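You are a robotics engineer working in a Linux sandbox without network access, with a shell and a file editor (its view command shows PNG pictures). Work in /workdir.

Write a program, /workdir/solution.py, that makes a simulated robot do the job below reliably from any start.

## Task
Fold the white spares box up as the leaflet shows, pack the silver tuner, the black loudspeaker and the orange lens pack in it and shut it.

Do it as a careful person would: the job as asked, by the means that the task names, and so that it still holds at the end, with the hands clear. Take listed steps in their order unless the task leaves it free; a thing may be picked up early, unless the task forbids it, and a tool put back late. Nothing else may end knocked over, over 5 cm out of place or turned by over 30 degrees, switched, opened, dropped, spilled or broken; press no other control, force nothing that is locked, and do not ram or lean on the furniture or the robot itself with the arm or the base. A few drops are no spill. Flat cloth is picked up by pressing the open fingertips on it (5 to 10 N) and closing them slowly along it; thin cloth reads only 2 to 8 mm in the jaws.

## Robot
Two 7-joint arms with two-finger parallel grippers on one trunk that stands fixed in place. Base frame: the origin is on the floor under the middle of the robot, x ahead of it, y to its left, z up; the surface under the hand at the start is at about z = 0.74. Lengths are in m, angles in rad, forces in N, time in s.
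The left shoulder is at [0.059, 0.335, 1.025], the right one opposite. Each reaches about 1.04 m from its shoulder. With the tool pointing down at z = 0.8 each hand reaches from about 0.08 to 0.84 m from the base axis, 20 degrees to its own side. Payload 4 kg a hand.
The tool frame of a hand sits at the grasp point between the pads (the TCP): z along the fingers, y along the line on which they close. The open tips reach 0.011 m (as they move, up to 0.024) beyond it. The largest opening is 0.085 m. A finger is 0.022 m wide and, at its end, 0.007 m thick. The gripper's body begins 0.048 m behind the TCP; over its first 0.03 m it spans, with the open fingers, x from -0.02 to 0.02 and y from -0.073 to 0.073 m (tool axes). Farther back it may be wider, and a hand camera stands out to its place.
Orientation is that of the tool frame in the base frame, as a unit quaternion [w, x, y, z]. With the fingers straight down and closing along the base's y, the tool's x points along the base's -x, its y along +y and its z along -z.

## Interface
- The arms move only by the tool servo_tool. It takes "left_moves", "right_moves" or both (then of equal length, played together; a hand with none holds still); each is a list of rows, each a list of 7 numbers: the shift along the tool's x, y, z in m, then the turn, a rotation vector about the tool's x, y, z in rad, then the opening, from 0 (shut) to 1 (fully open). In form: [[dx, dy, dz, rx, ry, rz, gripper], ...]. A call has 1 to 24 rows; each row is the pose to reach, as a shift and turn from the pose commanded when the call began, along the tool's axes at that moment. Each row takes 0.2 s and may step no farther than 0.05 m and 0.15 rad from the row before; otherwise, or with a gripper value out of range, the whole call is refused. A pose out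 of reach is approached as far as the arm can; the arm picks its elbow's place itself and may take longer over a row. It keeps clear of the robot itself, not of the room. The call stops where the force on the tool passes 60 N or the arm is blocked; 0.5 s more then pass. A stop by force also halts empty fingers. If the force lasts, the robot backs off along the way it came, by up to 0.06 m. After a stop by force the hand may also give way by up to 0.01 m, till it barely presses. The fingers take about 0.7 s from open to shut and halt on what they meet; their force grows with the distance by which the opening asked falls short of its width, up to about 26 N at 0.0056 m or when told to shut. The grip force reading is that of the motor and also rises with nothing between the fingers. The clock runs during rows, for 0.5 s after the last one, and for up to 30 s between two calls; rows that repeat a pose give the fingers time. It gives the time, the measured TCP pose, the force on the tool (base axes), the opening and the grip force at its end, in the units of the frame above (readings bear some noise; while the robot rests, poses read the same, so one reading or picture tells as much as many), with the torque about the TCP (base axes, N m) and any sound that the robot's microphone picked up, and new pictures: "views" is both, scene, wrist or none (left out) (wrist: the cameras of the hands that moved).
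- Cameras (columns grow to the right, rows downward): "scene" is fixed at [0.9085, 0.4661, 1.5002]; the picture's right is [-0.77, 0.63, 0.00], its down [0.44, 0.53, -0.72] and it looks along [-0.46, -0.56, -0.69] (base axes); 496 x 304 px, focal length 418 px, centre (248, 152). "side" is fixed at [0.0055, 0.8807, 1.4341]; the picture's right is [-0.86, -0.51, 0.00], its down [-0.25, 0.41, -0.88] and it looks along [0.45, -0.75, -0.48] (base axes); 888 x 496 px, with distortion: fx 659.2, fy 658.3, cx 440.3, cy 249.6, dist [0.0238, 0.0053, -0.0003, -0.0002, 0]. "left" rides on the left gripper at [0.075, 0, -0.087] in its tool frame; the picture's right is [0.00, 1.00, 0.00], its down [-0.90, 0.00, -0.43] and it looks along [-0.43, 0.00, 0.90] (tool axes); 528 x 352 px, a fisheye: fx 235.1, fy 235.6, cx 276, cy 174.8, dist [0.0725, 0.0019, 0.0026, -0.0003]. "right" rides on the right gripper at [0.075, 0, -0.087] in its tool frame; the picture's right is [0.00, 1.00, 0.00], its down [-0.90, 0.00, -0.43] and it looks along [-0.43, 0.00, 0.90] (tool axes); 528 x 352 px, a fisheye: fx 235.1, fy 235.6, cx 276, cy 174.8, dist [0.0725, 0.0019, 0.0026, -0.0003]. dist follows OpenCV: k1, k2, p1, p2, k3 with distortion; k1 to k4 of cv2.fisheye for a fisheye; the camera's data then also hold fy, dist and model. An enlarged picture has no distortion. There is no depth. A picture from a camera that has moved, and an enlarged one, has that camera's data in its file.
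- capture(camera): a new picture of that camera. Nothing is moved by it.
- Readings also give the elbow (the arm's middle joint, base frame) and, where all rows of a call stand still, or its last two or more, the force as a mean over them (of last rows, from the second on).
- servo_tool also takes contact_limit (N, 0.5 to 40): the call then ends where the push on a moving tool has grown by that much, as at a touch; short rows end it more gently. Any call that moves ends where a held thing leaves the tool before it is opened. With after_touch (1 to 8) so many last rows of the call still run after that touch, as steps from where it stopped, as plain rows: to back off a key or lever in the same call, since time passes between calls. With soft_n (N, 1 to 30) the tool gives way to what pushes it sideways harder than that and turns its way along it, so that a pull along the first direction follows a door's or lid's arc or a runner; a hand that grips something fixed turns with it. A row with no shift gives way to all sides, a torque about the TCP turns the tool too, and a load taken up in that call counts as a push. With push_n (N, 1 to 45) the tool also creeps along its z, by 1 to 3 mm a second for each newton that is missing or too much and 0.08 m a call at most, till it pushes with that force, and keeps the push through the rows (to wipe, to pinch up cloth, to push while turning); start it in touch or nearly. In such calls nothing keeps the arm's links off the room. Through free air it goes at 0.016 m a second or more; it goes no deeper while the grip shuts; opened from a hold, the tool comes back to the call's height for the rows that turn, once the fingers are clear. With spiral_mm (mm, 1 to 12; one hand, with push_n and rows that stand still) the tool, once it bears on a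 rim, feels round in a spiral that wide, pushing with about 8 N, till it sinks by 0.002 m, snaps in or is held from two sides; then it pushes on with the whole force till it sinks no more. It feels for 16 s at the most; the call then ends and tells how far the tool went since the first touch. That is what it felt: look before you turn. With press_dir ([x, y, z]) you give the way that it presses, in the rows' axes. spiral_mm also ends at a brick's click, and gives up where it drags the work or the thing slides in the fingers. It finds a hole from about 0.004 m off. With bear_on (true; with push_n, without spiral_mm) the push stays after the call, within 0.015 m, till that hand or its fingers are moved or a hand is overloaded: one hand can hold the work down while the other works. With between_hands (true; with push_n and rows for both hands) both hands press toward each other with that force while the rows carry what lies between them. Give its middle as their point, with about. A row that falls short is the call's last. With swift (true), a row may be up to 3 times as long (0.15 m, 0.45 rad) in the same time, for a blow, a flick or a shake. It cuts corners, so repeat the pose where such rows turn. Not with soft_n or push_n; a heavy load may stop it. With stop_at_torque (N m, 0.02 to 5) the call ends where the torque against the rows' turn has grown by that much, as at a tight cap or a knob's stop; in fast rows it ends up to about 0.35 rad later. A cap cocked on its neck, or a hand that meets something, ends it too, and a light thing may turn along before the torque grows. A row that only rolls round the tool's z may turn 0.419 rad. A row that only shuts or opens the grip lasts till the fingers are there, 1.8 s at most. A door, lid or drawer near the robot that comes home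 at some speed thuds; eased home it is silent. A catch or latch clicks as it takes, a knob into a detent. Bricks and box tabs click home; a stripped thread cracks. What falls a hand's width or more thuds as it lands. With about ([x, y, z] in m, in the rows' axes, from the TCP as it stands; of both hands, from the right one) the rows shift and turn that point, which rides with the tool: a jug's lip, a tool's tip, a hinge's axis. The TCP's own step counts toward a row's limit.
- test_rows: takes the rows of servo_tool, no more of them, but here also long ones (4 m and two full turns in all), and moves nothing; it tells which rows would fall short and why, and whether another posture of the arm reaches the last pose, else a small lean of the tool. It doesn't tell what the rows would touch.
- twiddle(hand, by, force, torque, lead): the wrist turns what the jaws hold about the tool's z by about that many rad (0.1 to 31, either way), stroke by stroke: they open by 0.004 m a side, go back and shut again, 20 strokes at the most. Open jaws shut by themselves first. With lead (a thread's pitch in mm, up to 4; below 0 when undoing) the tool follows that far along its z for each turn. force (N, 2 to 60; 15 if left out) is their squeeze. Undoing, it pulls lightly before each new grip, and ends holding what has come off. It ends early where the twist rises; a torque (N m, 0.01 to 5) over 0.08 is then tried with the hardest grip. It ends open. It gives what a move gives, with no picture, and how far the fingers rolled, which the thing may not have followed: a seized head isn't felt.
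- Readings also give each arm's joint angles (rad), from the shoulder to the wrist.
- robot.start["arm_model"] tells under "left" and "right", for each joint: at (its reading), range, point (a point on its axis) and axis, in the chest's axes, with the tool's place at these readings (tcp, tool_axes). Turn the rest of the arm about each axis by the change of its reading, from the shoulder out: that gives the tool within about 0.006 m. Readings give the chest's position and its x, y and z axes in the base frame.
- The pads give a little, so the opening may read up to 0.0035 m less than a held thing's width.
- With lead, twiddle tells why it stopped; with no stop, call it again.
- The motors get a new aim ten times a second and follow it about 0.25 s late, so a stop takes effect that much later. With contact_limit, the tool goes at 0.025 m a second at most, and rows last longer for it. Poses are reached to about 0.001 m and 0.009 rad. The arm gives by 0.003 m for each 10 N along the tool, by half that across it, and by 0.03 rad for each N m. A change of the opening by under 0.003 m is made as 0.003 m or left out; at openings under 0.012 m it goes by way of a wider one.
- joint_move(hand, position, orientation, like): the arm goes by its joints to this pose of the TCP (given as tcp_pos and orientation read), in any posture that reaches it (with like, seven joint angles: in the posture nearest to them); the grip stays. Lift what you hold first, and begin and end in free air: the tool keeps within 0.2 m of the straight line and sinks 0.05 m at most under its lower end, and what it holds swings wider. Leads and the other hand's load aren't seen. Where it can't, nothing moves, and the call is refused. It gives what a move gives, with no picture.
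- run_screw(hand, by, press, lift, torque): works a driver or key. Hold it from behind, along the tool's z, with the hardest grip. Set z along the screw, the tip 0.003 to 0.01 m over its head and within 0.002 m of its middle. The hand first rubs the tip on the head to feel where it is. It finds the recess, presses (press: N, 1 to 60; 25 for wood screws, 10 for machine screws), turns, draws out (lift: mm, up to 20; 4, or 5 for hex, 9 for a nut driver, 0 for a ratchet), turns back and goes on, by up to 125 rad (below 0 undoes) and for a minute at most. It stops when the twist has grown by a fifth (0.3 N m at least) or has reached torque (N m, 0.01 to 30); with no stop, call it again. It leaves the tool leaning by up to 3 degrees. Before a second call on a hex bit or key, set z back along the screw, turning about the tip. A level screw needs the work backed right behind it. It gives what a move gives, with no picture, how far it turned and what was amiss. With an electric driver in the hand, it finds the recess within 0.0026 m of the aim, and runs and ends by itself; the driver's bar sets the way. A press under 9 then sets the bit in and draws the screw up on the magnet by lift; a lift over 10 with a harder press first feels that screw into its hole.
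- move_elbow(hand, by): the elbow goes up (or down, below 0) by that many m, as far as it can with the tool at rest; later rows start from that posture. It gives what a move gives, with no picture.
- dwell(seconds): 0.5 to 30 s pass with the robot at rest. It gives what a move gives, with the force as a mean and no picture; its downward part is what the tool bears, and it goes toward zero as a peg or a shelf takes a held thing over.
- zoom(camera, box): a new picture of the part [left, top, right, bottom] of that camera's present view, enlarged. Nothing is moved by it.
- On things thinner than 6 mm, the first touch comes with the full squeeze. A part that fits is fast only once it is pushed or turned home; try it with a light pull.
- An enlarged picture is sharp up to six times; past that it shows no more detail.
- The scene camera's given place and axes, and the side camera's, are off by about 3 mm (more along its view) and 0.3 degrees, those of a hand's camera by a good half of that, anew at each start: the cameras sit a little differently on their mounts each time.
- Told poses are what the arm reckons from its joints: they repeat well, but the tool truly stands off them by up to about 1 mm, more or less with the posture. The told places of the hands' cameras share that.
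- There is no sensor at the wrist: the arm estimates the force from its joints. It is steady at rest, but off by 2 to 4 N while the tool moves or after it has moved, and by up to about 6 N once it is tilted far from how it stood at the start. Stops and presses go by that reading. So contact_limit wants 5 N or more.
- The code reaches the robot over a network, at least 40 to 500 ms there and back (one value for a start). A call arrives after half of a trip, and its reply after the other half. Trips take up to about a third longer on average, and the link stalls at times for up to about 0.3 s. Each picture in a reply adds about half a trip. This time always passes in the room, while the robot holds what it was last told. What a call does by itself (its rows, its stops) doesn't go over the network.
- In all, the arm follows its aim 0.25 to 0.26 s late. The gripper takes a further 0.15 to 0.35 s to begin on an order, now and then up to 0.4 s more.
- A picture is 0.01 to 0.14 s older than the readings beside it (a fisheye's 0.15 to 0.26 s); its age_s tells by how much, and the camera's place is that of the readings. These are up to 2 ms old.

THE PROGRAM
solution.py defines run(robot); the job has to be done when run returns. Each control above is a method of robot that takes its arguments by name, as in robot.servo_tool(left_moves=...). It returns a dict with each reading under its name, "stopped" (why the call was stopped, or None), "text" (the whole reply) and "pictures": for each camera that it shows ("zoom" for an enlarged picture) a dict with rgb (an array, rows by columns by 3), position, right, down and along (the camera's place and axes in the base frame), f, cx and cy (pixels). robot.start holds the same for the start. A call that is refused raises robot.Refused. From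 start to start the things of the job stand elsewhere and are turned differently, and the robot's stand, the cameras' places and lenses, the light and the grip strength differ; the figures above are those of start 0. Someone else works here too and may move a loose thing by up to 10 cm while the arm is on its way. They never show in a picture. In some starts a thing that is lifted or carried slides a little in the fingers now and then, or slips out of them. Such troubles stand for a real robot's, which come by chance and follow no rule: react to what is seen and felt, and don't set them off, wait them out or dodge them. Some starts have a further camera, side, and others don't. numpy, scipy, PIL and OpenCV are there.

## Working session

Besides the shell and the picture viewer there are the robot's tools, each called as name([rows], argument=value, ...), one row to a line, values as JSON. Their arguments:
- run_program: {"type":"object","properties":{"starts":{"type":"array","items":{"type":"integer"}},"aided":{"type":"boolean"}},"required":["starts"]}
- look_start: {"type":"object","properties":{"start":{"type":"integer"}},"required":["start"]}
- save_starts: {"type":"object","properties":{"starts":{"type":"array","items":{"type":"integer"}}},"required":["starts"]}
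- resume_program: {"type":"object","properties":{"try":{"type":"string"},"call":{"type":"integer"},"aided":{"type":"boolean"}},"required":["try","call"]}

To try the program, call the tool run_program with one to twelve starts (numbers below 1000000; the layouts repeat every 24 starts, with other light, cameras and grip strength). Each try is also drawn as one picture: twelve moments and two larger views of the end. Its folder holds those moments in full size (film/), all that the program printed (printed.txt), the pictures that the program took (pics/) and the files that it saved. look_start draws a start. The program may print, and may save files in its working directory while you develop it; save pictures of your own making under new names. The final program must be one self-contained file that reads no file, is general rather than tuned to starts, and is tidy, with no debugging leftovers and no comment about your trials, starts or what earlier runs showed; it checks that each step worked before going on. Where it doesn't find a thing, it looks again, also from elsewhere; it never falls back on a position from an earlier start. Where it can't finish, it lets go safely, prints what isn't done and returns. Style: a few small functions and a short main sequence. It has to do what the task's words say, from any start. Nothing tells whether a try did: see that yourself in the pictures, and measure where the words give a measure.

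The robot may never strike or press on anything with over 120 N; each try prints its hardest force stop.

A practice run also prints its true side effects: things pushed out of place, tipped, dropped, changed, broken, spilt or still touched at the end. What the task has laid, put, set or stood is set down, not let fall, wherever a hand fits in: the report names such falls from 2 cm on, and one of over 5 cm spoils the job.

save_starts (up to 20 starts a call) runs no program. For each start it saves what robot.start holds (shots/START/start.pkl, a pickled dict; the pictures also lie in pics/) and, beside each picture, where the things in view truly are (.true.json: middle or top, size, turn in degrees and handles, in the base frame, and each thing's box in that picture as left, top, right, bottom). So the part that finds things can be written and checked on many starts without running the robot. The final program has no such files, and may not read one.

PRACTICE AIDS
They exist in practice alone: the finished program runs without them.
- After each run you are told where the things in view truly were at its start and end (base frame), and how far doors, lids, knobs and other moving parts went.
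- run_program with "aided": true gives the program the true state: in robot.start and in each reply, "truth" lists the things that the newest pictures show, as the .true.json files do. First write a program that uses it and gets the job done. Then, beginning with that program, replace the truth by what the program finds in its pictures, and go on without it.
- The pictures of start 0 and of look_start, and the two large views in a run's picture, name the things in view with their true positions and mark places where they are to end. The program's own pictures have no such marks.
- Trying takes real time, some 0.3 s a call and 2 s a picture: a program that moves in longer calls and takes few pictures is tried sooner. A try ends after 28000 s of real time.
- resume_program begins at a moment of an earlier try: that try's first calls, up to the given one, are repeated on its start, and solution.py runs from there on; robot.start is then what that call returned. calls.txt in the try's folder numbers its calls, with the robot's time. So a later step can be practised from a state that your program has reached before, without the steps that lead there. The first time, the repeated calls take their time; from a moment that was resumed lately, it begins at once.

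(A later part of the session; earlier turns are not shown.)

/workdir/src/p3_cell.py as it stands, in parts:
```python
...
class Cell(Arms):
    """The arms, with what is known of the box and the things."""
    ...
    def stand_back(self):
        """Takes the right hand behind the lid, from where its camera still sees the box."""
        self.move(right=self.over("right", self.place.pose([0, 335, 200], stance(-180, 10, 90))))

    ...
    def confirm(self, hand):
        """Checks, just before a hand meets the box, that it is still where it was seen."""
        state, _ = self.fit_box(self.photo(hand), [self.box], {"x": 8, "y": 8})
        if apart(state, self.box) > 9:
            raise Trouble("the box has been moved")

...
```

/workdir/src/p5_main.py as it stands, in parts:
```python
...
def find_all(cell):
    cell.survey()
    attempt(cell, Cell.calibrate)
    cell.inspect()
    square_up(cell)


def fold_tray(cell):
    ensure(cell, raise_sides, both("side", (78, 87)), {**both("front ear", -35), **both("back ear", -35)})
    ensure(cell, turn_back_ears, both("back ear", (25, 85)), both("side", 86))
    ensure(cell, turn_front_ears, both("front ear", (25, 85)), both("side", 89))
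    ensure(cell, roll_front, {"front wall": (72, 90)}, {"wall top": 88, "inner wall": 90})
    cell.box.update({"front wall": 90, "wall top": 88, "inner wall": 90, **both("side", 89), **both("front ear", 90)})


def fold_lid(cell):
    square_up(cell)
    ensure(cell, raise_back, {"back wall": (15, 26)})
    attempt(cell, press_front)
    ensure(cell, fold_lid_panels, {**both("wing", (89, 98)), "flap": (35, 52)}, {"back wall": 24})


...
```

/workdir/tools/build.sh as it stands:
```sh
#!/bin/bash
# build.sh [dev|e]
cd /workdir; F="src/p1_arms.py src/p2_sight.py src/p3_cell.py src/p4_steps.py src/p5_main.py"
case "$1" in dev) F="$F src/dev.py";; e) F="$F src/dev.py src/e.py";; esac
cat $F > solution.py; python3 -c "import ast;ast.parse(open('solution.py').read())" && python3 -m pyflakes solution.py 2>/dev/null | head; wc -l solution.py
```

run_program(starts=[65,66,68,69,70,71], aided=false)

```text
start 65: the program ran to its end; ended at 657 s after 316 calls; force stops 0; side effects: none; picture: runs/125_start65/film.png
truly, at the start (base frame, m): white spares box middle [0.603, -0.179, 0.741], turned -142.0 degrees; silver tuner middle [0.775, -0.064, 0.748], turned 39.0 degrees; white spares box inside top [0.604, -0.18, 0.743], turned -142.0 degrees; black loudspeaker middle [0.656, 0.114, 0.749], turned 104.0 degrees; orange lens pack middle [0.865, 0.106, 0.75], turned -131.0 degrees; white spares box right side middle [0.516, -0.248, 0.741], turned to 0.0 degrees (shut 90.0, open 0.0); white spares box right back ear middle [0.582, -0.33, 0.741], turned to 0.0 degrees (shut 90.0, open 0.0); white spares box right front ear middle [0.45, -0.163, 0.741], turned to -0.0 degrees (shut 90.0, open 0.0); black panel frame middle [0.566, 0.365,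 0.744], turned -90.0 degrees; white spares box back wall middle [0.669, -0.262, 0.741], turned to -0.0 degrees (shut 90.0, open 0.0); white spares box right lid wing middle [0.655, -0.406, 0.741], turned to 0.0 degrees (shut 90.0, open 0.0); white spares box front wall middle [0.537, -0.095, 0.741], turned to -0.0 degrees (shut 90.0, open 0.0); white spares box wall top middle [0.52, -0.073, 0.741], turned to -0.0 degrees (shut 90.0, open 0.0); white spares box lid middle [0.732, -0.341, 0.741], turned to 0.0 degrees (shut 90.0, open 0.0); white spares box inner wall middle [0.503, -0.052, 0.741], turned to 0.0 degrees (shut 90.0, open 0.0); white spares box left front ear middle [0.624, -0.025, 0.741], turned to -0.0 degrees (shut 90.0, open 0.0)
truly, at the end (base frame, m): white spares box middle [0.545, -0.016, 0.741], turned -179.0 degrees; silver tuner middle [0.581, 0.003, 0.751], turned 1.0 degrees; white spares box inside top [0.545, -0.017, 0.743], turned -179.0 degrees; black loudspeaker middle [0.543, -0.055, 0.752], turned -179.0 degrees; orange lens pack middle [0.506, 0.001, 0.753], turned -179.0 degrees; black panel frame middle [0.566, 0.365, 0.744], turned -90.0 degrees; white spares box right back ear middle [0.487, -0.095, 0.766], turned to 89.5 degrees (shut 90.0, open 0.0); white spares box wall top middle [0.544, 0.063, 0.791], turned to 89.9 degrees (shut 90.0, open 0.0); white spares box back wall middle [0.546, -0.098, 0.766], turned to 87.6 degrees (shut 90.0, open 0.0); white spares box front wall middle [0.544, 0.066, 0.766], turned to 89.4 degrees (shut 90.0, open 0.0); white spares box inner wall middle [0.544, 0.059, 0.766], turned to 89.3 degrees (shut 90.0, open 0.0); white spares box right lid wing middle [0.466, -0.021, 0.769],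 turned to 98.9 degrees (shut 90.0, open 0.0); white spares box left front ear middle [0.601, 0.063, 0.766], turned to 89.6 degrees (shut 90.0, open 0.0); white spares box lid middle [0.545, -0.023, 0.788], turned to 94.3 degrees (shut 90.0, open 0.0); white spares box lid flap middle [0.544, 0.055, 0.765], turned to 85.4 degrees (shut 90.0, open 0.0); white spares box right side middle [0.458, -0.017, 0.766], turned to 89.5 degrees (shut 90.0, open 0.0)
truly, parts that move: white spares box right side turns from 90 (shut) to 0 (open) degrees: 0 at the start, -0.1 to 160.8 on the way, 89.5 at the end; white spares box right back ear turns from 90 (shut) to 0 (open) degrees: 0 at the start, -78 to 167 on the way, 89.5 at the end; white spares box right front ear turns from 90 (shut) to 0 (open) degrees: -0 at the start, -78.1 to 167.9 on the way, 89.6 at the end; white spares box back wall turns from 90 (shut) to 0 (open) degrees: -0 at the start, -2.1 to 90.5 on the way, 87.6 at the end; white spares box right lid wing turns from 90 (shut) to 0 (open) degrees: 0 at the start, -0.1 to 169.1 on the way, 98.9 at the end; white spares box front wall turns from 90 (shut) to 0 (open) degrees: -0 at the start, -0.1 to 90.6 on the way, 89.4 at the end; white spares box wall top turns from 90 (shut) to 0 (open) degrees: -0 at the start, -0 to 97.4 on the way, 89.9 at the end; white spares box lid turns from 90 (shut) to 0 (open) degrees: 0 at the start, -0.9 to 94.3 on the way, 94.3 at the end
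The box is folded, packed and shut.

start 66: the program ran to its end; ended at 574 s after 299 calls; force stops 0; side effects: none; picture: runs/125_start66/film.png
truly, at the start (base frame, m): white spares box middle [0.563, -0.049, 0.741], turned 168.0 degrees; silver tuner middle [0.52, 0.269, 0.748], turned 164.0 degrees; white spares box inside top [0.563, -0.05, 0.743], turned 168.0 degrees; black loudspeaker middle [0.679, 0.177, 0.749], turned -99.0 degrees; orange lens pack middle [0.458, 0.176, 0.75], turned 43.0 degrees; white spares box right back ear middle [0.433, -0.129, 0.741], turned to 0.0 degrees (shut 90.0, open 0.0); white spares box right side middle [0.455, -0.025, 0.741], turned to 0.0 degrees (shut 90.0, open 0.0); white spares box back wall middle [0.541, -0.153, 0.741], turned to -0.0 degrees (shut 90.0, open 0.0); white spares box right lid wing middle [0.42, -0.233, 0.741], turned to 0.0 degrees (shut 90.0, open 0.0); white spares box lid middle [0.52, -0.251, 0.741], turned to 0.0 degrees (shut 90.0, open 0.0); black panel frame middle [0.516, 0.465, 0.744], turned -90.0 degrees; white spares box right front ear middle [0.477, 0.08, 0.741], turned to -0.0 degrees (shut 90.0, open 0.0); white spares box left back ear middle [0.65, -0.175, 0.741], turned to 0.0 degrees (shut 90.0, open 0.0); white spares box inner wall middle [0.597, 0.109, 0.741], turned to 0.0 degrees (shut 90.0, open 0.0); white spares box front wall middle [0.586, 0.055, 0.741], turned to -0.0 degrees (shut 90.0, open 0.0); white spares box lid flap middle [0.5, -0.346, 0.741], turned to 0.0 degrees (shut 90.0, open 0.0)
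truly, at the end (base frame, m): white spares box middle [0.552, 0.039, 0.741], turned 180.0 degrees; silver tuner middle [0.582, 0.058, 0.751], turned 180.0 degrees; white spares box inside top [0.552, 0.037, 0.743], turned 180.0 degrees; black loudspeaker middle [0.553, 0.001, 0.752], turned 180.0 degrees; orange lens pack middle [0.516, 0.059, 0.753], turned 0.0 degrees; white spares box right back ear middle [0.493, -0.039, 0.766], turned to 89.5 degrees (shut 90.0, open 0.0); white spares box wall top middle [0.552, 0.117, 0.791], turned to 89.4 degrees (shut 90.0, open 0.0); black panel frame middle [0.516, 0.465, 0.744], turned -90.0 degrees; white spares box back wall middle [0.552, -0.044, 0.766], turned to 87.6 degrees (shut 90.0, open 0.0); white spares box front wall middle [0.552, 0.121, 0.766], turned to 89.4 degrees (shut 90.0, open 0.0); white spares box right lid wing middle [0.472, 0.035, 0.77], turned to 96.8 degrees (shut 90.0, open 0.0); white spares box inner wall middle [0.552, 0.114, 0.766], turned to 89.7 degrees (shut 90.0, open 0.0); white spares box left front ear middle [0.61, 0.117, 0.766], turned to 89.6 degrees (shut 90.0, open 0.0); white spares box lid middle [0.552, 0.032, 0.788], turned to 93.9 degrees (shut 90.0, open 0.0); white spares box lid flap middle [0.552, 0.109, 0.766], turned to 85.8 degrees (shut 90.0, open 0.0); white spares box right side middle [0.465, 0.039, 0.766], turned to 89.5 degrees (shut 90.0, open 0.0)
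truly, parts that move: white spares box right back ear turns from 90 (shut) to 0 (open) degrees: 0 at the start, -78.1 to 167.8 on the way, 89.5 at the end; white spares box right side turns from 90 (shut) to 0 (open) degrees: 0 at the start, 0 to 160.8 on the way, 89.5 at the end; white spares box back wall turns from 90 (shut) to 0 (open) degrees: -0 at the start, -2.1 to 90.5 on the way, 87.6 at the end; white spares box right lid wing turns from 90 (shut) to 0 (open) degrees: 0 at the start, 0 to 167.3 on the way, 96.8 at the end; white spares box lid turns from 90 (shut) to 0 (open) degrees: 0 at the start, -1.1 to 93.9 on the way, 93.9 at the end; white spares box right front ear turns from 90 (shut) to 0 (open) degrees: -0 at the start, -78.2 to 167.6 on the way, 89.6 at the end; white spares box left back ear turns from 90 (shut) to 0 (open) degrees: 0 at the start, -78.4 to 169.6 on the way, 89.5 at the end; white spares box inner wall turns from 90 (shut) to 0 (open) degrees: 0 at the start, 0 to 110.1 on the way, 89.7 at the end
The box is folded, packed and shut.

start 68: the program ran to its end; ended at 1319 s after 640 calls; force stops 0; side effects: none; picture: runs/125_start68/film.png
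truly, at the start (base frame, m): white spares box middle [0.559, -0.072, 0.741], turned -149.0 degrees; silver tuner middle [0.473, 0.208, 0.748], turned -174.0 degrees; white spares box inside top [0.56, -0.073, 0.743], turned -149.0 degrees; black loudspeaker middle [0.587, 0.264, 0.749], turned -128.0 degrees; orange lens pack middle [0.696, 0.1, 0.75], turned 27.0 degrees; black panel frame middle [0.516, 0.465, 0.744], turned -90.0 degrees; white spares box right side middle [0.464, -0.13, 0.741], turned to 0.0 degrees (shut 90.0, open 0.0); white spares box right back ear middle [0.52, -0.22, 0.741], turned to 0.0 degrees (shut 90.0, open 0.0); white spares box back wall middle [0.615, -0.163, 0.741], turned to -0.0 degrees (shut 90.0, open 0.0); small diffuser middle [0.696, 0.455, 0.761], turned -90.0 degrees; white spares box right front ear middle [0.408, -0.038, 0.741], turned to -0.0 degrees (shut 90.0, open 0.0); white spares box front wall middle [0.504, 0.019, 0.741], turned to -0.0 degrees (shut 90.0, open 0.0); plate rest middle [0.696, 0.455, 0.75], turned -90.0 degrees; white spares box right lid wing middle [0.583, -0.304, 0.741], turned to 0.0 degrees (shut 90.0, open 0.0); white spares box left side middle [0.654, -0.014, 0.741], turned to 0.0 degrees (shut 90.0, open 0.0); white spares box lid middle [0.667, -0.249, 0.741], turned to 0.0 degrees (shut 90.0, open 0.0)
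truly, at the end (base frame, m): white spares box middle [0.557, 0.003, 0.741], turned -180.0 degrees; silver tuner middle [0.591, 0.024, 0.751], turned -179.0 degrees; white spares box inside top [0.557, 0.001, 0.743], turned -180.0 degrees; black loudspeaker middle [0.559, -0.037, 0.752], turned -180.0 degrees; orange lens pack middle [0.519, 0.022, 0.753], turned -1.0 degrees; white spares box lid flap middle [0.557, -0.056, 0.945], turned to 2.4 degrees (shut 90.0, open 0.0); white spares box right lid wing middle [0.478, -0.068, 0.851], turned to 97.3 degrees (shut 90.0, open 0.0); white spares box lid middle [0.557, -0.086, 0.853], turned to 55.1 degrees (shut 90.0, open 0.0); white spares box right back ear middle [0.498, -0.077, 0.766], turned to 88.2 degrees (shut 90.0, open 0.0); white spares box left lid wing middle [0.637, -0.066, 0.851], turned to 97.0 degrees (shut 90.0, open 0.0); white spares box back wall middle [0.557, -0.094, 0.761], turned to 52.3 degrees (shut 90.0, open 0.0); white spares box right side middle [0.47, 0.002, 0.766], turned to 89.7 degrees (shut 90.0, open 0.0); black panel frame middle [0.516, 0.465, 0.744], turned -90.0 degrees; white spares box wall top middle [0.556, 0.081, 0.791], turned to 89.0 degrees (shut 90.0, open 0.0); small diffuser middle [0.696, 0.455, 0.761], turned -90.0 degrees; white spares box front wall middle [0.556, 0.085, 0.766], turned to 89.4 degrees (shut 90.0, open 0.0)
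truly, parts that move: white spares box right side turns from 90 (shut) to 0 (open) degrees: 0 at the start, 0 to 160.6 on the way, 89.7 at the end; white spares box right back ear turns from 90 (shut) to 0 (open) degrees: 0 at the start, -77.6 to 170.1 on the way, 88.2 at the end; white spares box back wall turns from 90 (shut) to 0 (open) degrees: -0 at the start, -2.1 to 90.5 on the way, 52.3 at the end; white spares box right front ear turns from 90 (shut) to 0 (open) degrees: -0 at the start, -77.6 to 170.2 on the way, 89.6 at the end; white spares box front wall turns from 90 (shut) to 0 (open) degrees: -0 at the start, -0 to 90.6 on the way, 89.4 at the end; white spares box right lid wing turns from 90 (shut) to 0 (open) degrees: 0 at the start, 0 to 167.4 on the way, 97.3 at the end; white spares box left side turns from 90 (shut) to 0 (open) degrees: 0 at the start, 0 to 161 on the way, 89.5 at the end; white spares box lid turns from 90 (shut) to 0 (open) degrees: 0 at the start, -1.4 to 89.9 on the way, 55.1 at the end
fold_lid_panels: stopped in row 8 (right hand): the arm was blocked (hand on the other arm); the commanded pose is now the measured one
carry: the box has been moved
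carry: the box has been moved
carry: the box has been moved
carry: the box has been moved
carry: the box has been moved
carry: the box has been moved
carry: the box has been moved
carry: the box has been moved
carry: the box has been moved
carry: stopped in row 11 (left hand): the held thing left the tool; the commanded pose is now the measured one
shut: the lid has not gone all the way down
shut: the lid has not gone all the way down
shut: the lid has not gone all the way down
shut: the lid has not gone all the way down
shut: the lid has not gone all the way down
Stopped: the lid would not stay down. Not done: shutting the box

start 69: the program ran to its end; ended at 558 s after 310 calls; force stops 0; side effects: none; picture: runs/125_start69/film.png
truly, at the start (base frame, m): white spares box middle [0.553, -0.109, 0.741], turned -166.0 degrees; silver tuner middle [0.447, 0.189, 0.748], turned 74.0 degrees; white spares box inside top [0.553, -0.11, 0.743], turned -166.0 degrees; black loudspeaker middle [0.66, 0.108, 0.749], turned 67.0 degrees; orange lens pack middle [0.591, 0.275, 0.75], turned -152.0 degrees; white spares box right back ear middle [0.471, -0.238, 0.741], turned to 0.0 degrees (shut 90.0, open 0.0); white spares box back wall middle [0.579, -0.212, 0.741], turned to -0.0 degrees (shut 90.0, open 0.0); white spares box right side middle [0.445, -0.136, 0.741], turned to 0.0 degrees (shut 90.0, open 0.0); white spares box right lid wing middle [0.507, -0.337, 0.741], turned to 0.0 degrees (shut 90.0, open 0.0); white spares box lid middle [0.604, -0.309, 0.741], turned to 0.0 degrees (shut 90.0, open 0.0); white spares box inner wall middle [0.513, 0.048, 0.741], turned to 0.0 degrees (shut 90.0, open 0.0); white spares box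 left back ear middle [0.686, -0.184, 0.741], turned to 0.0 degrees (shut 90.0, open 0.0); white spares box right front ear middle [0.419, -0.032, 0.741], turned to -0.0 degrees (shut 90.0, open 0.0); white spares box left side middle [0.661, -0.081, 0.741], turned to 0.0 degrees (shut 90.0, open 0.0); white spares box front wall middle [0.527, -0.005, 0.741], turned to -0.0 degrees (shut 90.0, open 0.0); white spares box wall top middle [0.52, 0.022, 0.741], turned to -0.0 degrees (shut 90.0, open 0.0)
truly, at the end (base frame, m): white spares box middle [0.505, 0.045, 0.741], turned -180.0 degrees; silver tuner middle [0.545, 0.066, 0.751], turned 1.0 degrees; white spares box inside top [0.505, 0.043, 0.743], turned -180.0 degrees; black loudspeaker middle [0.505, 0.007, 0.752], turned 1.0 degrees; orange lens pack middle [0.469, 0.065, 0.753], turned -179.0 degrees; white spares box right back ear middle [0.446, -0.034, 0.766], turned to 89.4 degrees (shut 90.0, open 0.0); white spares box back wall middle [0.505, -0.038, 0.766], turned to 87.8 degrees (shut 90.0, open 0.0); white spares box wall top middle [0.504, 0.123, 0.79], turned to 91.4 degrees (shut 90.0, open 0.0); black panel frame middle [0.466, 0.465, 0.744], turned -90.0 degrees; white spares box lid middle [0.505, 0.038, 0.788], turned to 94.0 degrees (shut 90.0, open 0.0); white spares box left back ear middle [0.565, -0.033, 0.766], turned to 89.4 degrees (shut 90.0, open 0.0); white spares box front wall middle [0.504, 0.127, 0.766], turned to 89.4 degrees (shut 90.0, open 0.0); white spares box inner wall middle [0.504, 0.119, 0.766], turned to 87.8 degrees (shut 90.0, open 0.0); white spares box left front ear middle [0.562, 0.124, 0.766], turned to 89.6 degrees (shut 90.0, open 0.0); white spares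 box right lid wing middle [0.425, 0.04, 0.769], turned to 98.1 degrees (shut 90.0, open 0.0); small diffuser middle [0.646, 0.455, 0.761], turned -90.0 degrees
truly, parts that move: white spares box right back ear turns from 90 (shut) to 0 (open) degrees: 0 at the start, -77.6 to 165.8 on the way, 89.4 at the end; white spares box back wall turns from 90 (shut) to 0 (open) degrees: -0 at the start, -2.1 to 90.5 on the way, 87.8 at the end; white spares box right side turns from 90 (shut) to 0 (open) degrees: 0 at the start, 0 to 160.7 on the way, 89.5 at the end; white spares box right lid wing turns from 90 (shut) to 0 (open) degrees: 0 at the start, 0 to 168.1 on the way, 98.1 at the end; white spares box lid turns from 90 (shut) to 0 (open) degrees: 0 at the start, -1.2 to 94 on the way, 94 at the end; white spares box inner wall turns from 90 (shut) to 0 (open) degrees: 0 at the start, 0 to 107.6 on the way, 87.8 at the end; white spares box left back ear turns from 90 (shut) to 0 (open) degrees: 0 at the start, -78.9 to 170.6 on the way, 89.4 at the end; white spares box right front ear turns from 90 (shut) to 0 (open) degrees: -0 at the start, -77.6 to 166 on the way, 89.6 at the end
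The box is folded, packed and shut.

start 70: the program ran to its end; ended at 568 s after 283 calls; force stops 0; side effects: none; picture: runs/125_start70/film.png
truly, at the start (base frame, m): white spares box middle [0.636, -0.137, 0.741], turned -178.0 degrees; silver tuner middle [0.527, 0.225, 0.748], turned -139.0 degrees; white spares box inside top [0.636, -0.138, 0.743], turned -178.0 degrees; black loudspeaker middle [0.665, 0.168, 0.749], turned 102.0 degrees; orange lens pack middle [0.756, 0.201, 0.75], turned -49.0 degrees; white spares box right side middle [0.525, -0.14, 0.741], turned to 0.0 degrees (shut 90.0, open 0.0); white spares box right back ear middle [0.528, -0.245, 0.741], turned to 0.0 degrees (shut 90.0, open 0.0); white spares box right front ear middle [0.522, -0.032, 0.741], turned to -0.0 degrees (shut 90.0, open 0.0); white spares box back wall middle [0.639, -0.243, 0.741], turned to -0.0 degrees (shut 90.0, open 0.0); white spares box front wall middle [0.633, -0.03, 0.741], turned to -0.0 degrees (shut 90.0, open 0.0); white spares box wall top middle [0.633, -0.003, 0.741], turned to -0.0 degrees (shut 90.0, open 0.0); black panel frame middle [0.566, 0.415, 0.744], turned -90.0 degrees; white spares box right lid wing middle [0.541, -0.35, 0.741], turned to 0.0 degrees (shut 90.0, open 0.0); white spares box inner wall middle [0.632, 0.025, 0.741], turned to 0.0 degrees (shut 90.0, open 0.0); white spares box lid middle [0.642, -0.344, 0.741], turned to 0.0 degrees (shut 90.0, open 0.0); white spares box left side middle [0.747, -0.134, 0.741], turned to 0.0 degrees (shut 90.0, open 0.0)
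truly, at the end (base frame, m): white spares box middle [0.548, -0.01, 0.741], turned -179.0 degrees; silver tuner middle [0.576, 0.011, 0.751], turned -179.0 degrees; white spares box inside top [0.548, -0.012, 0.743], turned -179.0 degrees; black loudspeaker middle [0.547, -0.048, 0.752], turned -179.0 degrees; orange lens pack middle [0.509, 0.01, 0.753], turned 1.0 degrees; white spares box right back ear middle [0.49, -0.089, 0.766], turned to 89.5 degrees (shut 90.0, open 0.0); black panel frame middle [0.566, 0.415, 0.744], turned -90.0 degrees; white spares box wall top middle [0.547, 0.068, 0.791], turned to 90.5 degrees (shut 90.0, open 0.0); white spares box back wall middle [0.549, -0.092, 0.766], turned to 88.2 degrees (shut 90.0, open 0.0); white spares box front wall middle [0.547, 0.072, 0.766], turned to 89.4 degrees (shut 90.0, open 0.0); white spares box right lid wing middle [0.469, -0.015, 0.77], turned to 99.4 degrees (shut 90.0, open 0.0); white spares box inner wall middle [0.547, 0.065, 0.766], turned to 88.7 degrees (shut 90.0, open 0.0); white spares box lid middle [0.548, -0.017, 0.788], turned to 93.5 degrees (shut 90.0, open 0.0); white spares box right side middle [0.461, -0.011, 0.766], turned to 89.5 degrees (shut 90.0, open 0.0); white spares box lid flap middle [0.547, 0.06, 0.766], turned to 86.3 degrees (shut 90.0, open 0.0); white spares box right front ear middle [0.49, 0.068, 0.766], turned to 89.6 degrees (shut 90.0, open 0.0)
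truly, parts that move: white spares box right side turns from 90 (shut) to 0 (open) degrees: 0 at the start, -0.2 to 160.6 on the way, 89.5 at the end; white spares box right back ear turns from 90 (shut) to 0 (open) degrees: 0 at the start, -77.3 to 164.1 on the way, 89.5 at the end; white spares box right front ear turns from 90 (shut) to 0 (open) degrees: -0 at the start, -77.3 to 164.5 on the way, 89.6 at the end; white spares box back wall turns from 90 (shut) to 0 (open) degrees: -0 at the start, -2.1 to 90.5 on the way, 88.2 at the end; white spares box front wall turns from 90 (shut) to 0 (open) degrees: -0 at the start, -0 to 90.6 on the way, 89.4 at the end; white spares box wall top turns from 90 (shut) to 0 (open) degrees: -0 at the start, -0 to 97.5 on the way, 90.5 at the end; white spares box right lid wing turns from 90 (shut) to 0 (open) degrees: 0 at the start, -0.1 to 170.1 on the way, 99.4 at the end; white spares box inner wall turns from 90 (shut) to 0 (open) degrees: 0 at the start, 0 to 110 on the way, 88.7 at the end
The box is folded, packed and shut.

start 71: the program ran to its end; ended at 635 s after 349 calls; force stops 0; side effects: none; picture: runs/125_start71/film.png
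truly, at the start (base frame, m): white spares box middle [0.684, -0.292, 0.741], turned 171.0 degrees; silver tuner middle [0.556, 0.004, 0.748], turned 174.0 degrees; white spares box inside top [0.684, -0.293, 0.743], turned 171.0 degrees; black loudspeaker middle [0.761, 0.003, 0.749], turned -141.0 degrees; orange lens pack middle [0.535, 0.084, 0.75], turned 167.0 degrees; white spares box right back ear middle [0.559, -0.38, 0.741], turned to 0.0 degrees (shut 90.0, open 0.0); white spares box right side middle [0.574, -0.275, 0.741], turned to 0.0 degrees (shut 90.0, open 0.0); white spares box back wall middle [0.668, -0.397, 0.741], turned to -0.0 degrees (shut 90.0, open 0.0); white spares box right lid wing middle [0.553, -0.485, 0.741], turned to 0.0 degrees (shut 90.0, open 0.0); white spares box right front ear middle [0.59, -0.169, 0.741], turned to -0.0 degrees (shut 90.0, open 0.0); white spares box lid middle [0.653, -0.497, 0.741], turned to 0.0 degrees (shut 90.0, open 0.0); white spares box front wall middle [0.7, -0.187, 0.741], turned to -0.0 degrees (shut 90.0, open 0.0); white spares box wall top middle [0.704, -0.159, 0.741], turned to -0.0 degrees (shut 90.0, open 0.0); white spares box left back ear middle [0.778, -0.413, 0.741], turned to 0.0 degrees (shut 90.0, open 0.0); white spares box left side middle [0.794, -0.308, 0.741], turned to 0.0 degrees (shut 90.0, open 0.0); white spares box inner wall middle [0.708, -0.132, 0.741], turned to 0.0 degrees (shut 90.0, open 0.0)
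truly, at the end (base frame, m): white spares box middle [0.542, -0.071, 0.741], turned -179.0 degrees; silver tuner middle [0.579, -0.05, 0.751], turned -179.0 degrees; white spares box inside top [0.542, -0.073, 0.743], turned -179.0 degrees; black loudspeaker middle [0.546, -0.11, 0.752], turned -179.0 degrees; orange lens pack middle [0.507, -0.052, 0.753], turned -179.0 degrees; black panel frame middle [0.566, 0.265, 0.744], turned -90.0 degrees; white spares box right back ear middle [0.484, -0.15, 0.766], turned to 89.4 degrees (shut 90.0, open 0.0); white spares box wall top middle [0.54, 0.007, 0.79], turned to 91.9 degrees (shut 90.0, open 0.0); white spares box back wall middle [0.543, -0.154, 0.766], turned to 87.7 degrees (shut 90.0, open 0.0); white spares box front wall middle [0.54, 0.011, 0.766], turned to 89.4 degrees (shut 90.0, open 0.0); white spares box inner wall middle [0.541, 0.004, 0.766], turned to 87.3 degrees (shut 90.0, open 0.0); white spares box left front ear middle [0.598, 0.008, 0.766], turned to 89.6 degrees (shut 90.0, open 0.0); white spares box right lid wing middle [0.463, -0.077, 0.769], turned to 99.1 degrees (shut 90.0, open 0.0); white spares box lid flap middle [0.541, -0.001, 0.765], turned to 85.3 degrees (shut 90.0, open 0.0); white spares box lid middle [0.542, -0.078, 0.788], turned to 94.4 degrees (shut 90.0, open 0.0); white spares box right front ear middle [0.483, 0.006, 0.766], turned to 89.6 degrees (shut 90.0, open 0.0)
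truly, parts that move: white spares box right back ear turns from 90 (shut) to 0 (open) degrees: 0 at the start, -78.1 to 165.6 on the way, 89.4 at the end; white spares box right side turns from 90 (shut) to 0 (open) degrees: 0 at the start, -0.1 to 160.9 on the way, 89.7 at the end; white spares box back wall turns from 90 (shut) to 0 (open) degrees: -0 at the start, -2.2 to 90.5 on the way, 87.7 at the end; white spares box right lid wing turns from 90 (shut) to 0 (open) degrees: 0 at the start, -0.1 to 169.8 on the way, 99.1 at the end; white spares box right front ear turns from 90 (shut) to 0 (open) degrees: -0 at the start, -78.2 to 164.9 on the way, 89.6 at the end; white spares box lid turns from 90 (shut) to 0 (open) degrees: 0 at the start, -1.2 to 94.4 on the way, 94.4 at the end; white spares box front wall turns from 90 (shut) to 0 (open) degrees: -0 at the start, -0.1 to 91 on the way, 89.4 at the end; white spares box wall top turns from 90 (shut) to 0 (open) degrees: -0 at the start, -0 to 96.4 on the way, 91.9 at the end
roll_front: the inner wall has jammed between the jaws
The box is folded, packed and shut.
```

```bash
cd /workdir; grep -n "" runs/125_start68/calls.txt | sed -n 165,235p | cut -c1-170; cat src/dev.py | head -110
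```

```text
165:165 324.7 s servo_tool
166:166 326.0 s servo_tool
167:167 326.2 s capture
168:168 330.9 s servo_tool
169:169 333.7 s servo_tool
170:170 335.2 s servo_tool
171:171 336.4 s servo_tool
172:172 339.3 s servo_tool
173:173 340.6 s servo_tool
174:174 342.4 s servo_tool
175:175 343.3 s servo_tool
176:176 344.6 s servo_tool
177:177 346.0 s servo_tool
178:178 349.5 s servo_tool
179:179 350.7 s servo_tool
180:180 355.4 s dwell
181:181 357.1 s servo_tool
182:182 359.4 s servo_tool
183:183 361.4 s servo_tool
184:184 364.3 s servo_tool
185:185 365.4 s servo_tool
186:186 369.0 s servo_tool
187:187 370.2 s dwell
188:188 370.5 s capture
189:189 371.3 s capture
190:190 376.0 s servo_tool
191:191 378.9 s servo_tool
192:192 380.4 s servo_tool
193:193 381.6 s servo_tool
194:194 385.3 s servo_tool
195:195 386.6 s servo_tool
196:196 388.4 s servo_tool
197:197 389.3 s servo_tool
198:198 390.2 s servo_tool
199:199 391.8 s servo_tool
200:200 393.3 s servo_tool
201:201 396.9 s servo_tool
202:202 398.0 s servo_tool
203:203 402.8 s dwell
204:204 404.7 s servo_tool
205:205 407.6 s servo_tool
206:206 410.9 s servo_tool
207:207 412.8 s servo_tool
208:208 416.3 s servo_tool
209:209 417.6 s dwell
210:210 417.8 s capture
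211:211 421.0 s servo_tool
212:212 426.5 s servo_tool
213:213 429.1 s servo_tool
214:214 429.3 s capture
215:215 431.1 s servo_tool
216:216 431.3 s capture
217:217 434.6 s servo_tool
218:218 434.8 s capture
219:219 438.3 s servo_tool
220:220 438.6 s capture
221:221 439.0 s capture
222:222 441.0 s servo_tool
223:223 444.0 s servo_tool
224:224 445.8 s servo_tool
225:225 449.3 s servo_tool
226:226 449.5 s capture
227:227 452.6 s servo_tool
228:228 456.3 s servo_tool
229:229 457.8 s servo_tool
230:230 459.3 s servo_tool
231:231 464.3 s servo_tool
232:232 465.5 s dwell
233:233 465.8 s capture
234:234 468.5 s servo_tool
235:235 474.1 s servo_tool
# ---- dev overlay
import sys as _sys, time as _time
_LOG = open("log.txt", "w")
def log(*a, both=False):
    print(*a, file=_LOG); _LOG.flush()
    if both: print(*a)
class Spy:
    def __init__(s, robot):
        s._r = robot; s.start = robot.start; s.Refused = robot.Refused; s.n = 0; s.T = {}; s.fresh = set(); s.note(robot.start); s.time = robot.start.get("time", 0)
    def note(s, r):
        s.fresh = set(); s.time = r.get("time", getattr(s, "time", 0))
        for t in r.get("truth") or []:
            n = t["name"].replace("white spares box", "").strip() or "box"
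            n = n.replace("right ", "near ").replace("left ", "far ").replace("lid wing", "wing").replace("lid flap", "flap")
            s.T[n] = t; s.fresh.add(n)
    def __getattr__(s, name):
        def f(**k):
            r = getattr(s._r, name)(**k); s.n += 1; s.note(r)
            if name == "servo_tool":
                for l in r["text"].split("\n"):
                    if l.strip() and not l.startswith(("stops so", "time", "left_", "right_", "chest", "left joints", "right joints")): log("   >", l[:200])
            return r
        return f
def _short(n): return "".join(w[0] for w in n.split()).upper()
def _true_place(spy):
    A, B = [], []
    for n, p in {"box": (0, 0), "near side": (86.5, 0), "far side": (-86.5, 0), "front wall": (0, -81.5), "back wall": (0, 81.5)}.items():
        if n in spy.fresh and (n == "box" or "pivot" in spy.T[n]):
            A.append(p); B.append(np.array(spy.T[n].get("pivot", spy.T[n]["centre"])[:2]) * 1000)
    if len(A) < 3: return None
    A, B = np.array(A, float), np.array(B); a, b = A - A.mean(0), B - B.mean(0)
    yaw = np.degrees(np.arctan2((a[:, 0] * b[:, 1] - a[:, 1] * b[:, 0]).sum(), (a * b).sum()))
    return Place(*(B.mean(0) - turn(UP, yaw)[:2, :2] @ A.mean(0)), yaw % 360)
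_said = {}
def show(cell, tag):
    spy = cell.robot; out = f"[{spy.n}] {spy.time:.0f}s {tag}: "
    pl = cell.place if "x" in cell.box else WORLD
    for h in HANDS:
        out += f"{h[0].upper()}{np.round(pl.local(cell.tip(h))).astype(int).tolist()}F{np.round(cell.force(h) @ turn(UP, pl.yaw)).astype(int).tolist()}w{cell.width(h):.0f}" + (f"g{cell.reading[h + '_grip_force']:.0f} " if cell.width(h) > 2 and cell.reading[h + '_grip_force'] > 3 else " ")
    ey = cell.reading["right_elbow"][1] * 1000
    if ey < -585: out += f"ELBOW{ey:.0f} "
    for h in HANDS:
        if cell.reading[h + "_joint angles"][1] < 0.03: out += f"J2{h[0]}{cell.reading[h + '_joint angles'][1]:.2f} "
    if "box" in spy.fresh:
        b = spy.T["box"]; out += f"box{np.round(pl.local(np.array(b['centre']) * 1000 - TABLE)).astype(int).tolist()}y{wrap(b['yaw'] - pl.yaw):.0f}t{b['tilt']} "
    for n, t in spy.T.items():
        if "now" in t and n in spy.fresh and abs(t["now"] - _said.get(n, 0)) > 1.5:
            _said[n] = t["now"]; out += f"{_short(n)}={t['now']:.0f} "
    log(out.replace(", ", ","))
def _wrap(cls, name, after):
    old = getattr(cls, name)
    def f(self, *a, **k):
        fr = _sys._getframe(1); tag = f"{fr.f_code.co_name}:{fr.f_lineno}"
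        try: r = old(self, *a, **k)
        except Exception as e:
            show(self, tag + " EXC " + str(e)[:60]); raise
        after(self, tag, r, *a, **k); return r
    setattr(cls, name, f)
_wrap(Arms, "move", lambda c, tag, r, *a, **k: show(c, tag))
_wrap(Arms, "wait", lambda c, tag, r, *a, **k: show(c, tag))
_k = [0]
def _after_fit(c, tag, r, photo, guesses, steps):
    s, q = r; spy = c.robot; tp = _true_place(spy)
    out = f"[{spy.n}] FIT {tag} q{q:.2f} at {s['x']:.1f},{s['y']:.1f},{s['yaw']:.1f} "
    if tp: out += f"err {s['x'] - tp.x:.1f},{s['y'] - tp.y:.1f},{wrap(s['yaw'] - tp.yaw):.1f} "
    if "z" in steps: out += f"z{s['z']:.1f} "
    for n in steps:
        if n in PANELS: out += f"{_short(n)} {s[n]:.0f}" + (f"({spy.T[n]['now']:.0f}) " if n in spy.fresh else " ")
    log(out)
    eye = photo(*WHOLE_TABLE, 8).eye; G = np.vstack([on_ground(eye, f) for f in box_faces(s)])
    v = photo(G.min(0) - 45, G.max(0) + 45, 1.0); m = v.outline(box_faces(s)); rim = m > cv2.erode(m, np.ones((3, 3)))
    a = np.uint8(np.clip(v.rgb[..., ::-1], 0, 255)); b = np.uint8(127 + 127 * v.card())[..., None].repeat(3, 2); a[rim] = b[rim] = (0, 0, 255)
    cv2.imwrite(f"fit{spy.n:03d}.png", np.hstack([i.transpose(1, 0, 2)[::-1, ::-1] for i in (a, b)]))
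_wrap(Cell, "fit_box", _after_fit)
def _after_thing(c, tag, s, photo, name, guess):
    t = c.robot.T.get(name); out = f"[{c.robot.n}] THING {name} guess {guess['x']:.0f},{guess['y']:.0f} "
    if s: out += f"at {s['x']:.0f},{s['y']:.0f},{s['yaw']:.0f} "
    if t: out += f"err {s['x'] - t['centre'][0] * 1000:.1f},{s['y'] - t['centre'][1] * 1000:.1f},{wrap(s['yaw'] - t['yaw'], 180):.0f}" if s else f"true {t['centre']}"
    log(out)
_wrap(Cell, "fit_thing", _after_thing)
_init = Cell.__init__
def _new_init(self, robot): _init(self, Spy(robot))
Cell.__init__ = _new_init
def from_truth(cell, edge):
    """state for a resumed run"""
    cell.edge = edge; cell.end = -700; spy = cell.robot; seen = set()
    for cam in ("scene", "left", "right"): spy.capture(camera=cam); seen |= spy.fresh
    spy.fresh = seen; tp = _true_place(spy)
    cell.box.update(x=tp.x, y=tp.y, yaw=tp.yaw, **{n: spy.T[n]["now"] for n in PANELS if n in spy.T and "now" in spy.T[n]})
    for n in PANELS:
        if n == "back wall" and n not in spy.T: cell.box[n] = 24
        elif n not in spy.T and n != "base":
            twin = n.replace("near", "FAR").replace("far", "near").replace("FAR", "far")
            cell.box[n] = cell.box[twin] if twin in spy.T else 90 if cell.box["front wall"] > 80 else 0
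    for h in HANDS:
        if cell.aim[h][6] < 3: cell.aim[h] = cell.measured(h, 0)
    cell.home = cell.place
    log("resumed", {k: round(v) for k, v in cell.box.items()})
import pickle as _pickle
def _photo(self, hand):
    picture = self.robot.capture(camera=hand)["pictures"][hand]
    balls, mounting = self.bulk(), tool_axes(self.measured(hand)[3:6]) @ self.mounting[hand]
    spy = self.robot; tp = _true_place(spy)
    _pickle.dump(dict(picture={k: v for k, v in picture.items()}, balls=balls, mounting=mounting, box=dict(self.box), things=dict(self.things), edge=self.edge, hand=hand, caller=_sys._getframe(1).f_code.co_name,
                      truth={n: spy.T[n] for n in spy.T}, fresh=set(spy.fresh), place=tp and (tp.x, tp.y, tp.yaw)), open(f"photo{spy.n:03d}.pkl", "wb"))
    return lambda low, high, cell: View(picture, balls, low, high, cell, mounting, self.edge + 4)
Cell.photo = _photo
```

View /workdir/runs/125_start68/film.png

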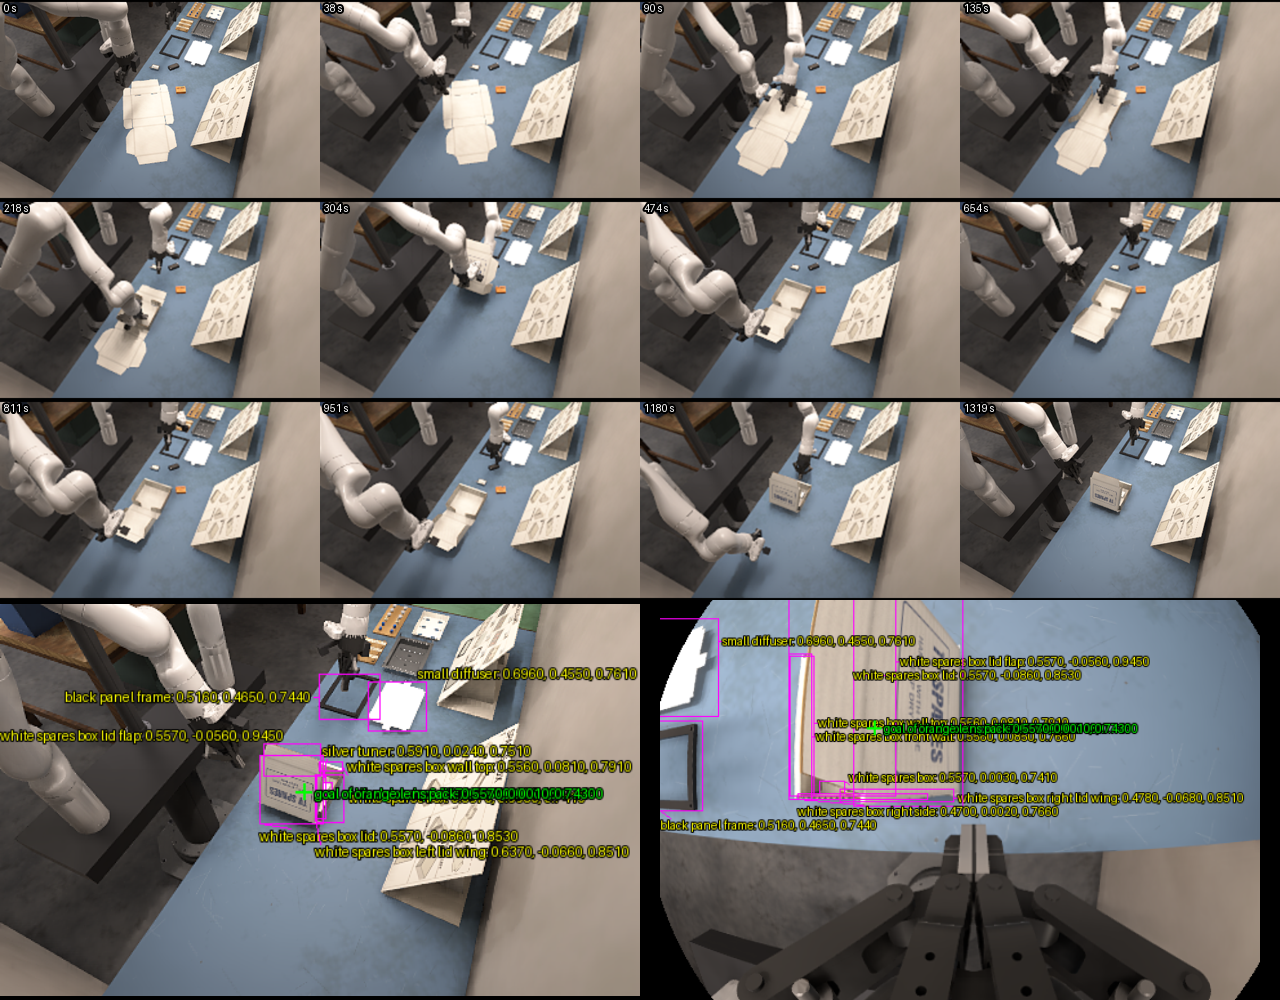

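```bash
cd /workdir && cat src/e.py; cat > src/e.py <<'EOF'
def run(robot):
    cell = Cell(robot)
    find_all(cell); fold_tray(cell); fold_lid(cell)
    cell.stand_back(); cell.confirm("right")
EOF
sh tools/build.sh e
```

```text
def trial(cell, held, force):
    cell.move(left=cell.over("left", cell.place.touch([0, -20, 75], held)))
    cell.press("left", (0, -20), held, force)
    for sign in (1, -1, 1, -1):
        out = unit(0) * sign
        def at(radius, height): return cell.place.touch(np.array([86.5 * sign, 10, 0]) + out * radius + UP * height, stance(-180), -out - UP)
        cell.move(right=cell.over("right", at(64, 5)) + [at(64, -1), at(55, -1)])
        for depth in (12, 22, 28):
            cell.move(step=8, right=[at(49 - depth, -1.5)])
        cell.move(right=[at(64, 0)])
def run(robot):
    cell = Cell(robot); from_truth(cell, 350); cell.inspect()
    for held, force in ((stance(0, 35, -90), 32), (stance(0, 35, -90), 38), (stance(-90, 35, -90), 32), (stance(0, 20, -90), 32)):
        log("TRIAL", held, force)
        attempt(cell, trial, held, force); cell.inspect(both("side", 0)); keep_square(cell)
1367 solution.py
```

run_program(starts=[68], aided=true)

```text
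start 68: the program ran to its end; ended at 417 s after 208 calls; force stops 0; side effects: none; picture: runs/126_start68/film.png
truly, at the start (base frame, m): white spares box middle [0.559, -0.072, 0.741], turned -149.0 degrees; silver tuner middle [0.473, 0.208, 0.748], turned -174.0 degrees; white spares box inside top [0.56, -0.073, 0.743], turned -149.0 degrees; black loudspeaker middle [0.587, 0.264, 0.749], turned -128.0 degrees; orange lens pack middle [0.696, 0.1, 0.75], turned 27.0 degrees; black panel frame middle [0.516, 0.465, 0.744], turned -90.0 degrees; white spares box right side middle [0.464, -0.13, 0.741], turned to 0.0 degrees (shut 90.0, open 0.0); white spares box right back ear middle [0.52, -0.22, 0.741], turned to 0.0 degrees (shut 90.0, open 0.0); white spares box back wall middle [0.615, -0.163, 0.741], turned to -0.0 degrees (shut 90.0, open 0.0); small diffuser middle [0.696, 0.455, 0.761], turned -90.0 degrees; white spares box right front ear middle [0.408, -0.038, 0.741], turned to -0.0 degrees (shut 90.0, open 0.0); white spares box front wall middle [0.504, 0.019, 0.741], turned to -0.0 degrees (shut 90.0, open 0.0); plate rest middle [0.696, 0.455, 0.75], turned -90.0 degrees; white spares box right lid wing middle [0.583, -0.304, 0.741], turned to 0.0 degrees (shut 90.0, open 0.0); white spares box left side middle [0.654, -0.014, 0.741], turned to 0.0 degrees (shut 90.0, open 0.0); white spares box lid middle [0.667, -0.249, 0.741], turned to 0.0 degrees (shut 90.0, open 0.0)
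truly, at the end (base frame, m): white spares box middle [0.558, -0.021, 0.741], turned -179.0 degrees; silver tuner middle [0.473, 0.208, 0.748], turned -174.0 degrees; white spares box inside top [0.558, -0.023, 0.743], turned -179.0 degrees; black loudspeaker middle [0.587, 0.264, 0.749], turned -128.0 degrees; orange lens pack middle [0.696, 0.1, 0.75], turned 27.0 degrees; white spares box lid flap middle [0.561, -0.295, 0.839], turned to 50.3 degrees (shut 90.0, open 0.0); white spares box lid middle [0.56, -0.218, 0.79], turned to -0.8 degrees (shut 90.0, open 0.0); white spares box left lid wing middle [0.639, -0.213, 0.809], turned to 99.6 degrees (shut 90.0, open 0.0); white spares box right lid wing middle [0.481, -0.215, 0.809], turned to 99.4 degrees (shut 90.0, open 0.0); white spares box wall top middle [0.557, 0.058, 0.79], turned to 92.4 degrees (shut 90.0, open 0.0); white spares box front wall middle [0.557, 0.061, 0.766], turned to 89.4 degrees (shut 90.0, open 0.0); white spares box inner wall middle [0.557, 0.054, 0.766], turned to 86.7 degrees (shut 90.0, open 0.0); white spares box right front ear middle [0.5, 0.057, 0.766], turned to 89.6 degrees (shut 90.0, open 0.0); white spares box left front ear middle [0.615, 0.058, 0.766], turned to 89.6 degrees (shut 90.0, open 0.0); black panel frame middle [0.516, 0.465, 0.744], turned -90.0 degrees; small diffuser middle [0.696, 0.455, 0.761], turned -90.0 degrees
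truly, parts that move: white spares box right side turns from 90 (shut) to 0 (open) degrees: 0 at the start, 0 to 160.5 on the way, 89.5 at the end; white spares box right back ear turns from 90 (shut) to 0 (open) degrees: 0 at the start, -74.5 to 168.9 on the way, 86.7 at the end; white spares box back wall turns from 90 (shut) to 0 (open) degrees: -0 at the start, -2.1 to 77.6 on the way, 23.3 at the end; white spares box right front ear turns from 90 (shut) to 0 (open) degrees: -0 at the start, -74.5 to 165.2 on the way, 89.6 at the end; white spares box front wall turns from 90 (shut) to 0 (open) degrees: -0 at the start, -0 to 90.8 on the way, 89.4 at the end; white spares box right lid wing turns from 90 (shut) to 0 (open) degrees: 0 at the start, 0 to 168.9 on the way, 99.4 at the end; white spares box left side turns from 90 (shut) to 0 (open) degrees: 0 at the start, 0 to 161.3 on the way, 89.5 at the end; white spares box lid turns from 90 (shut) to 0 (open) degrees: 0 at the start, -0.9 to 1 on the way, -0.8 at the end
```

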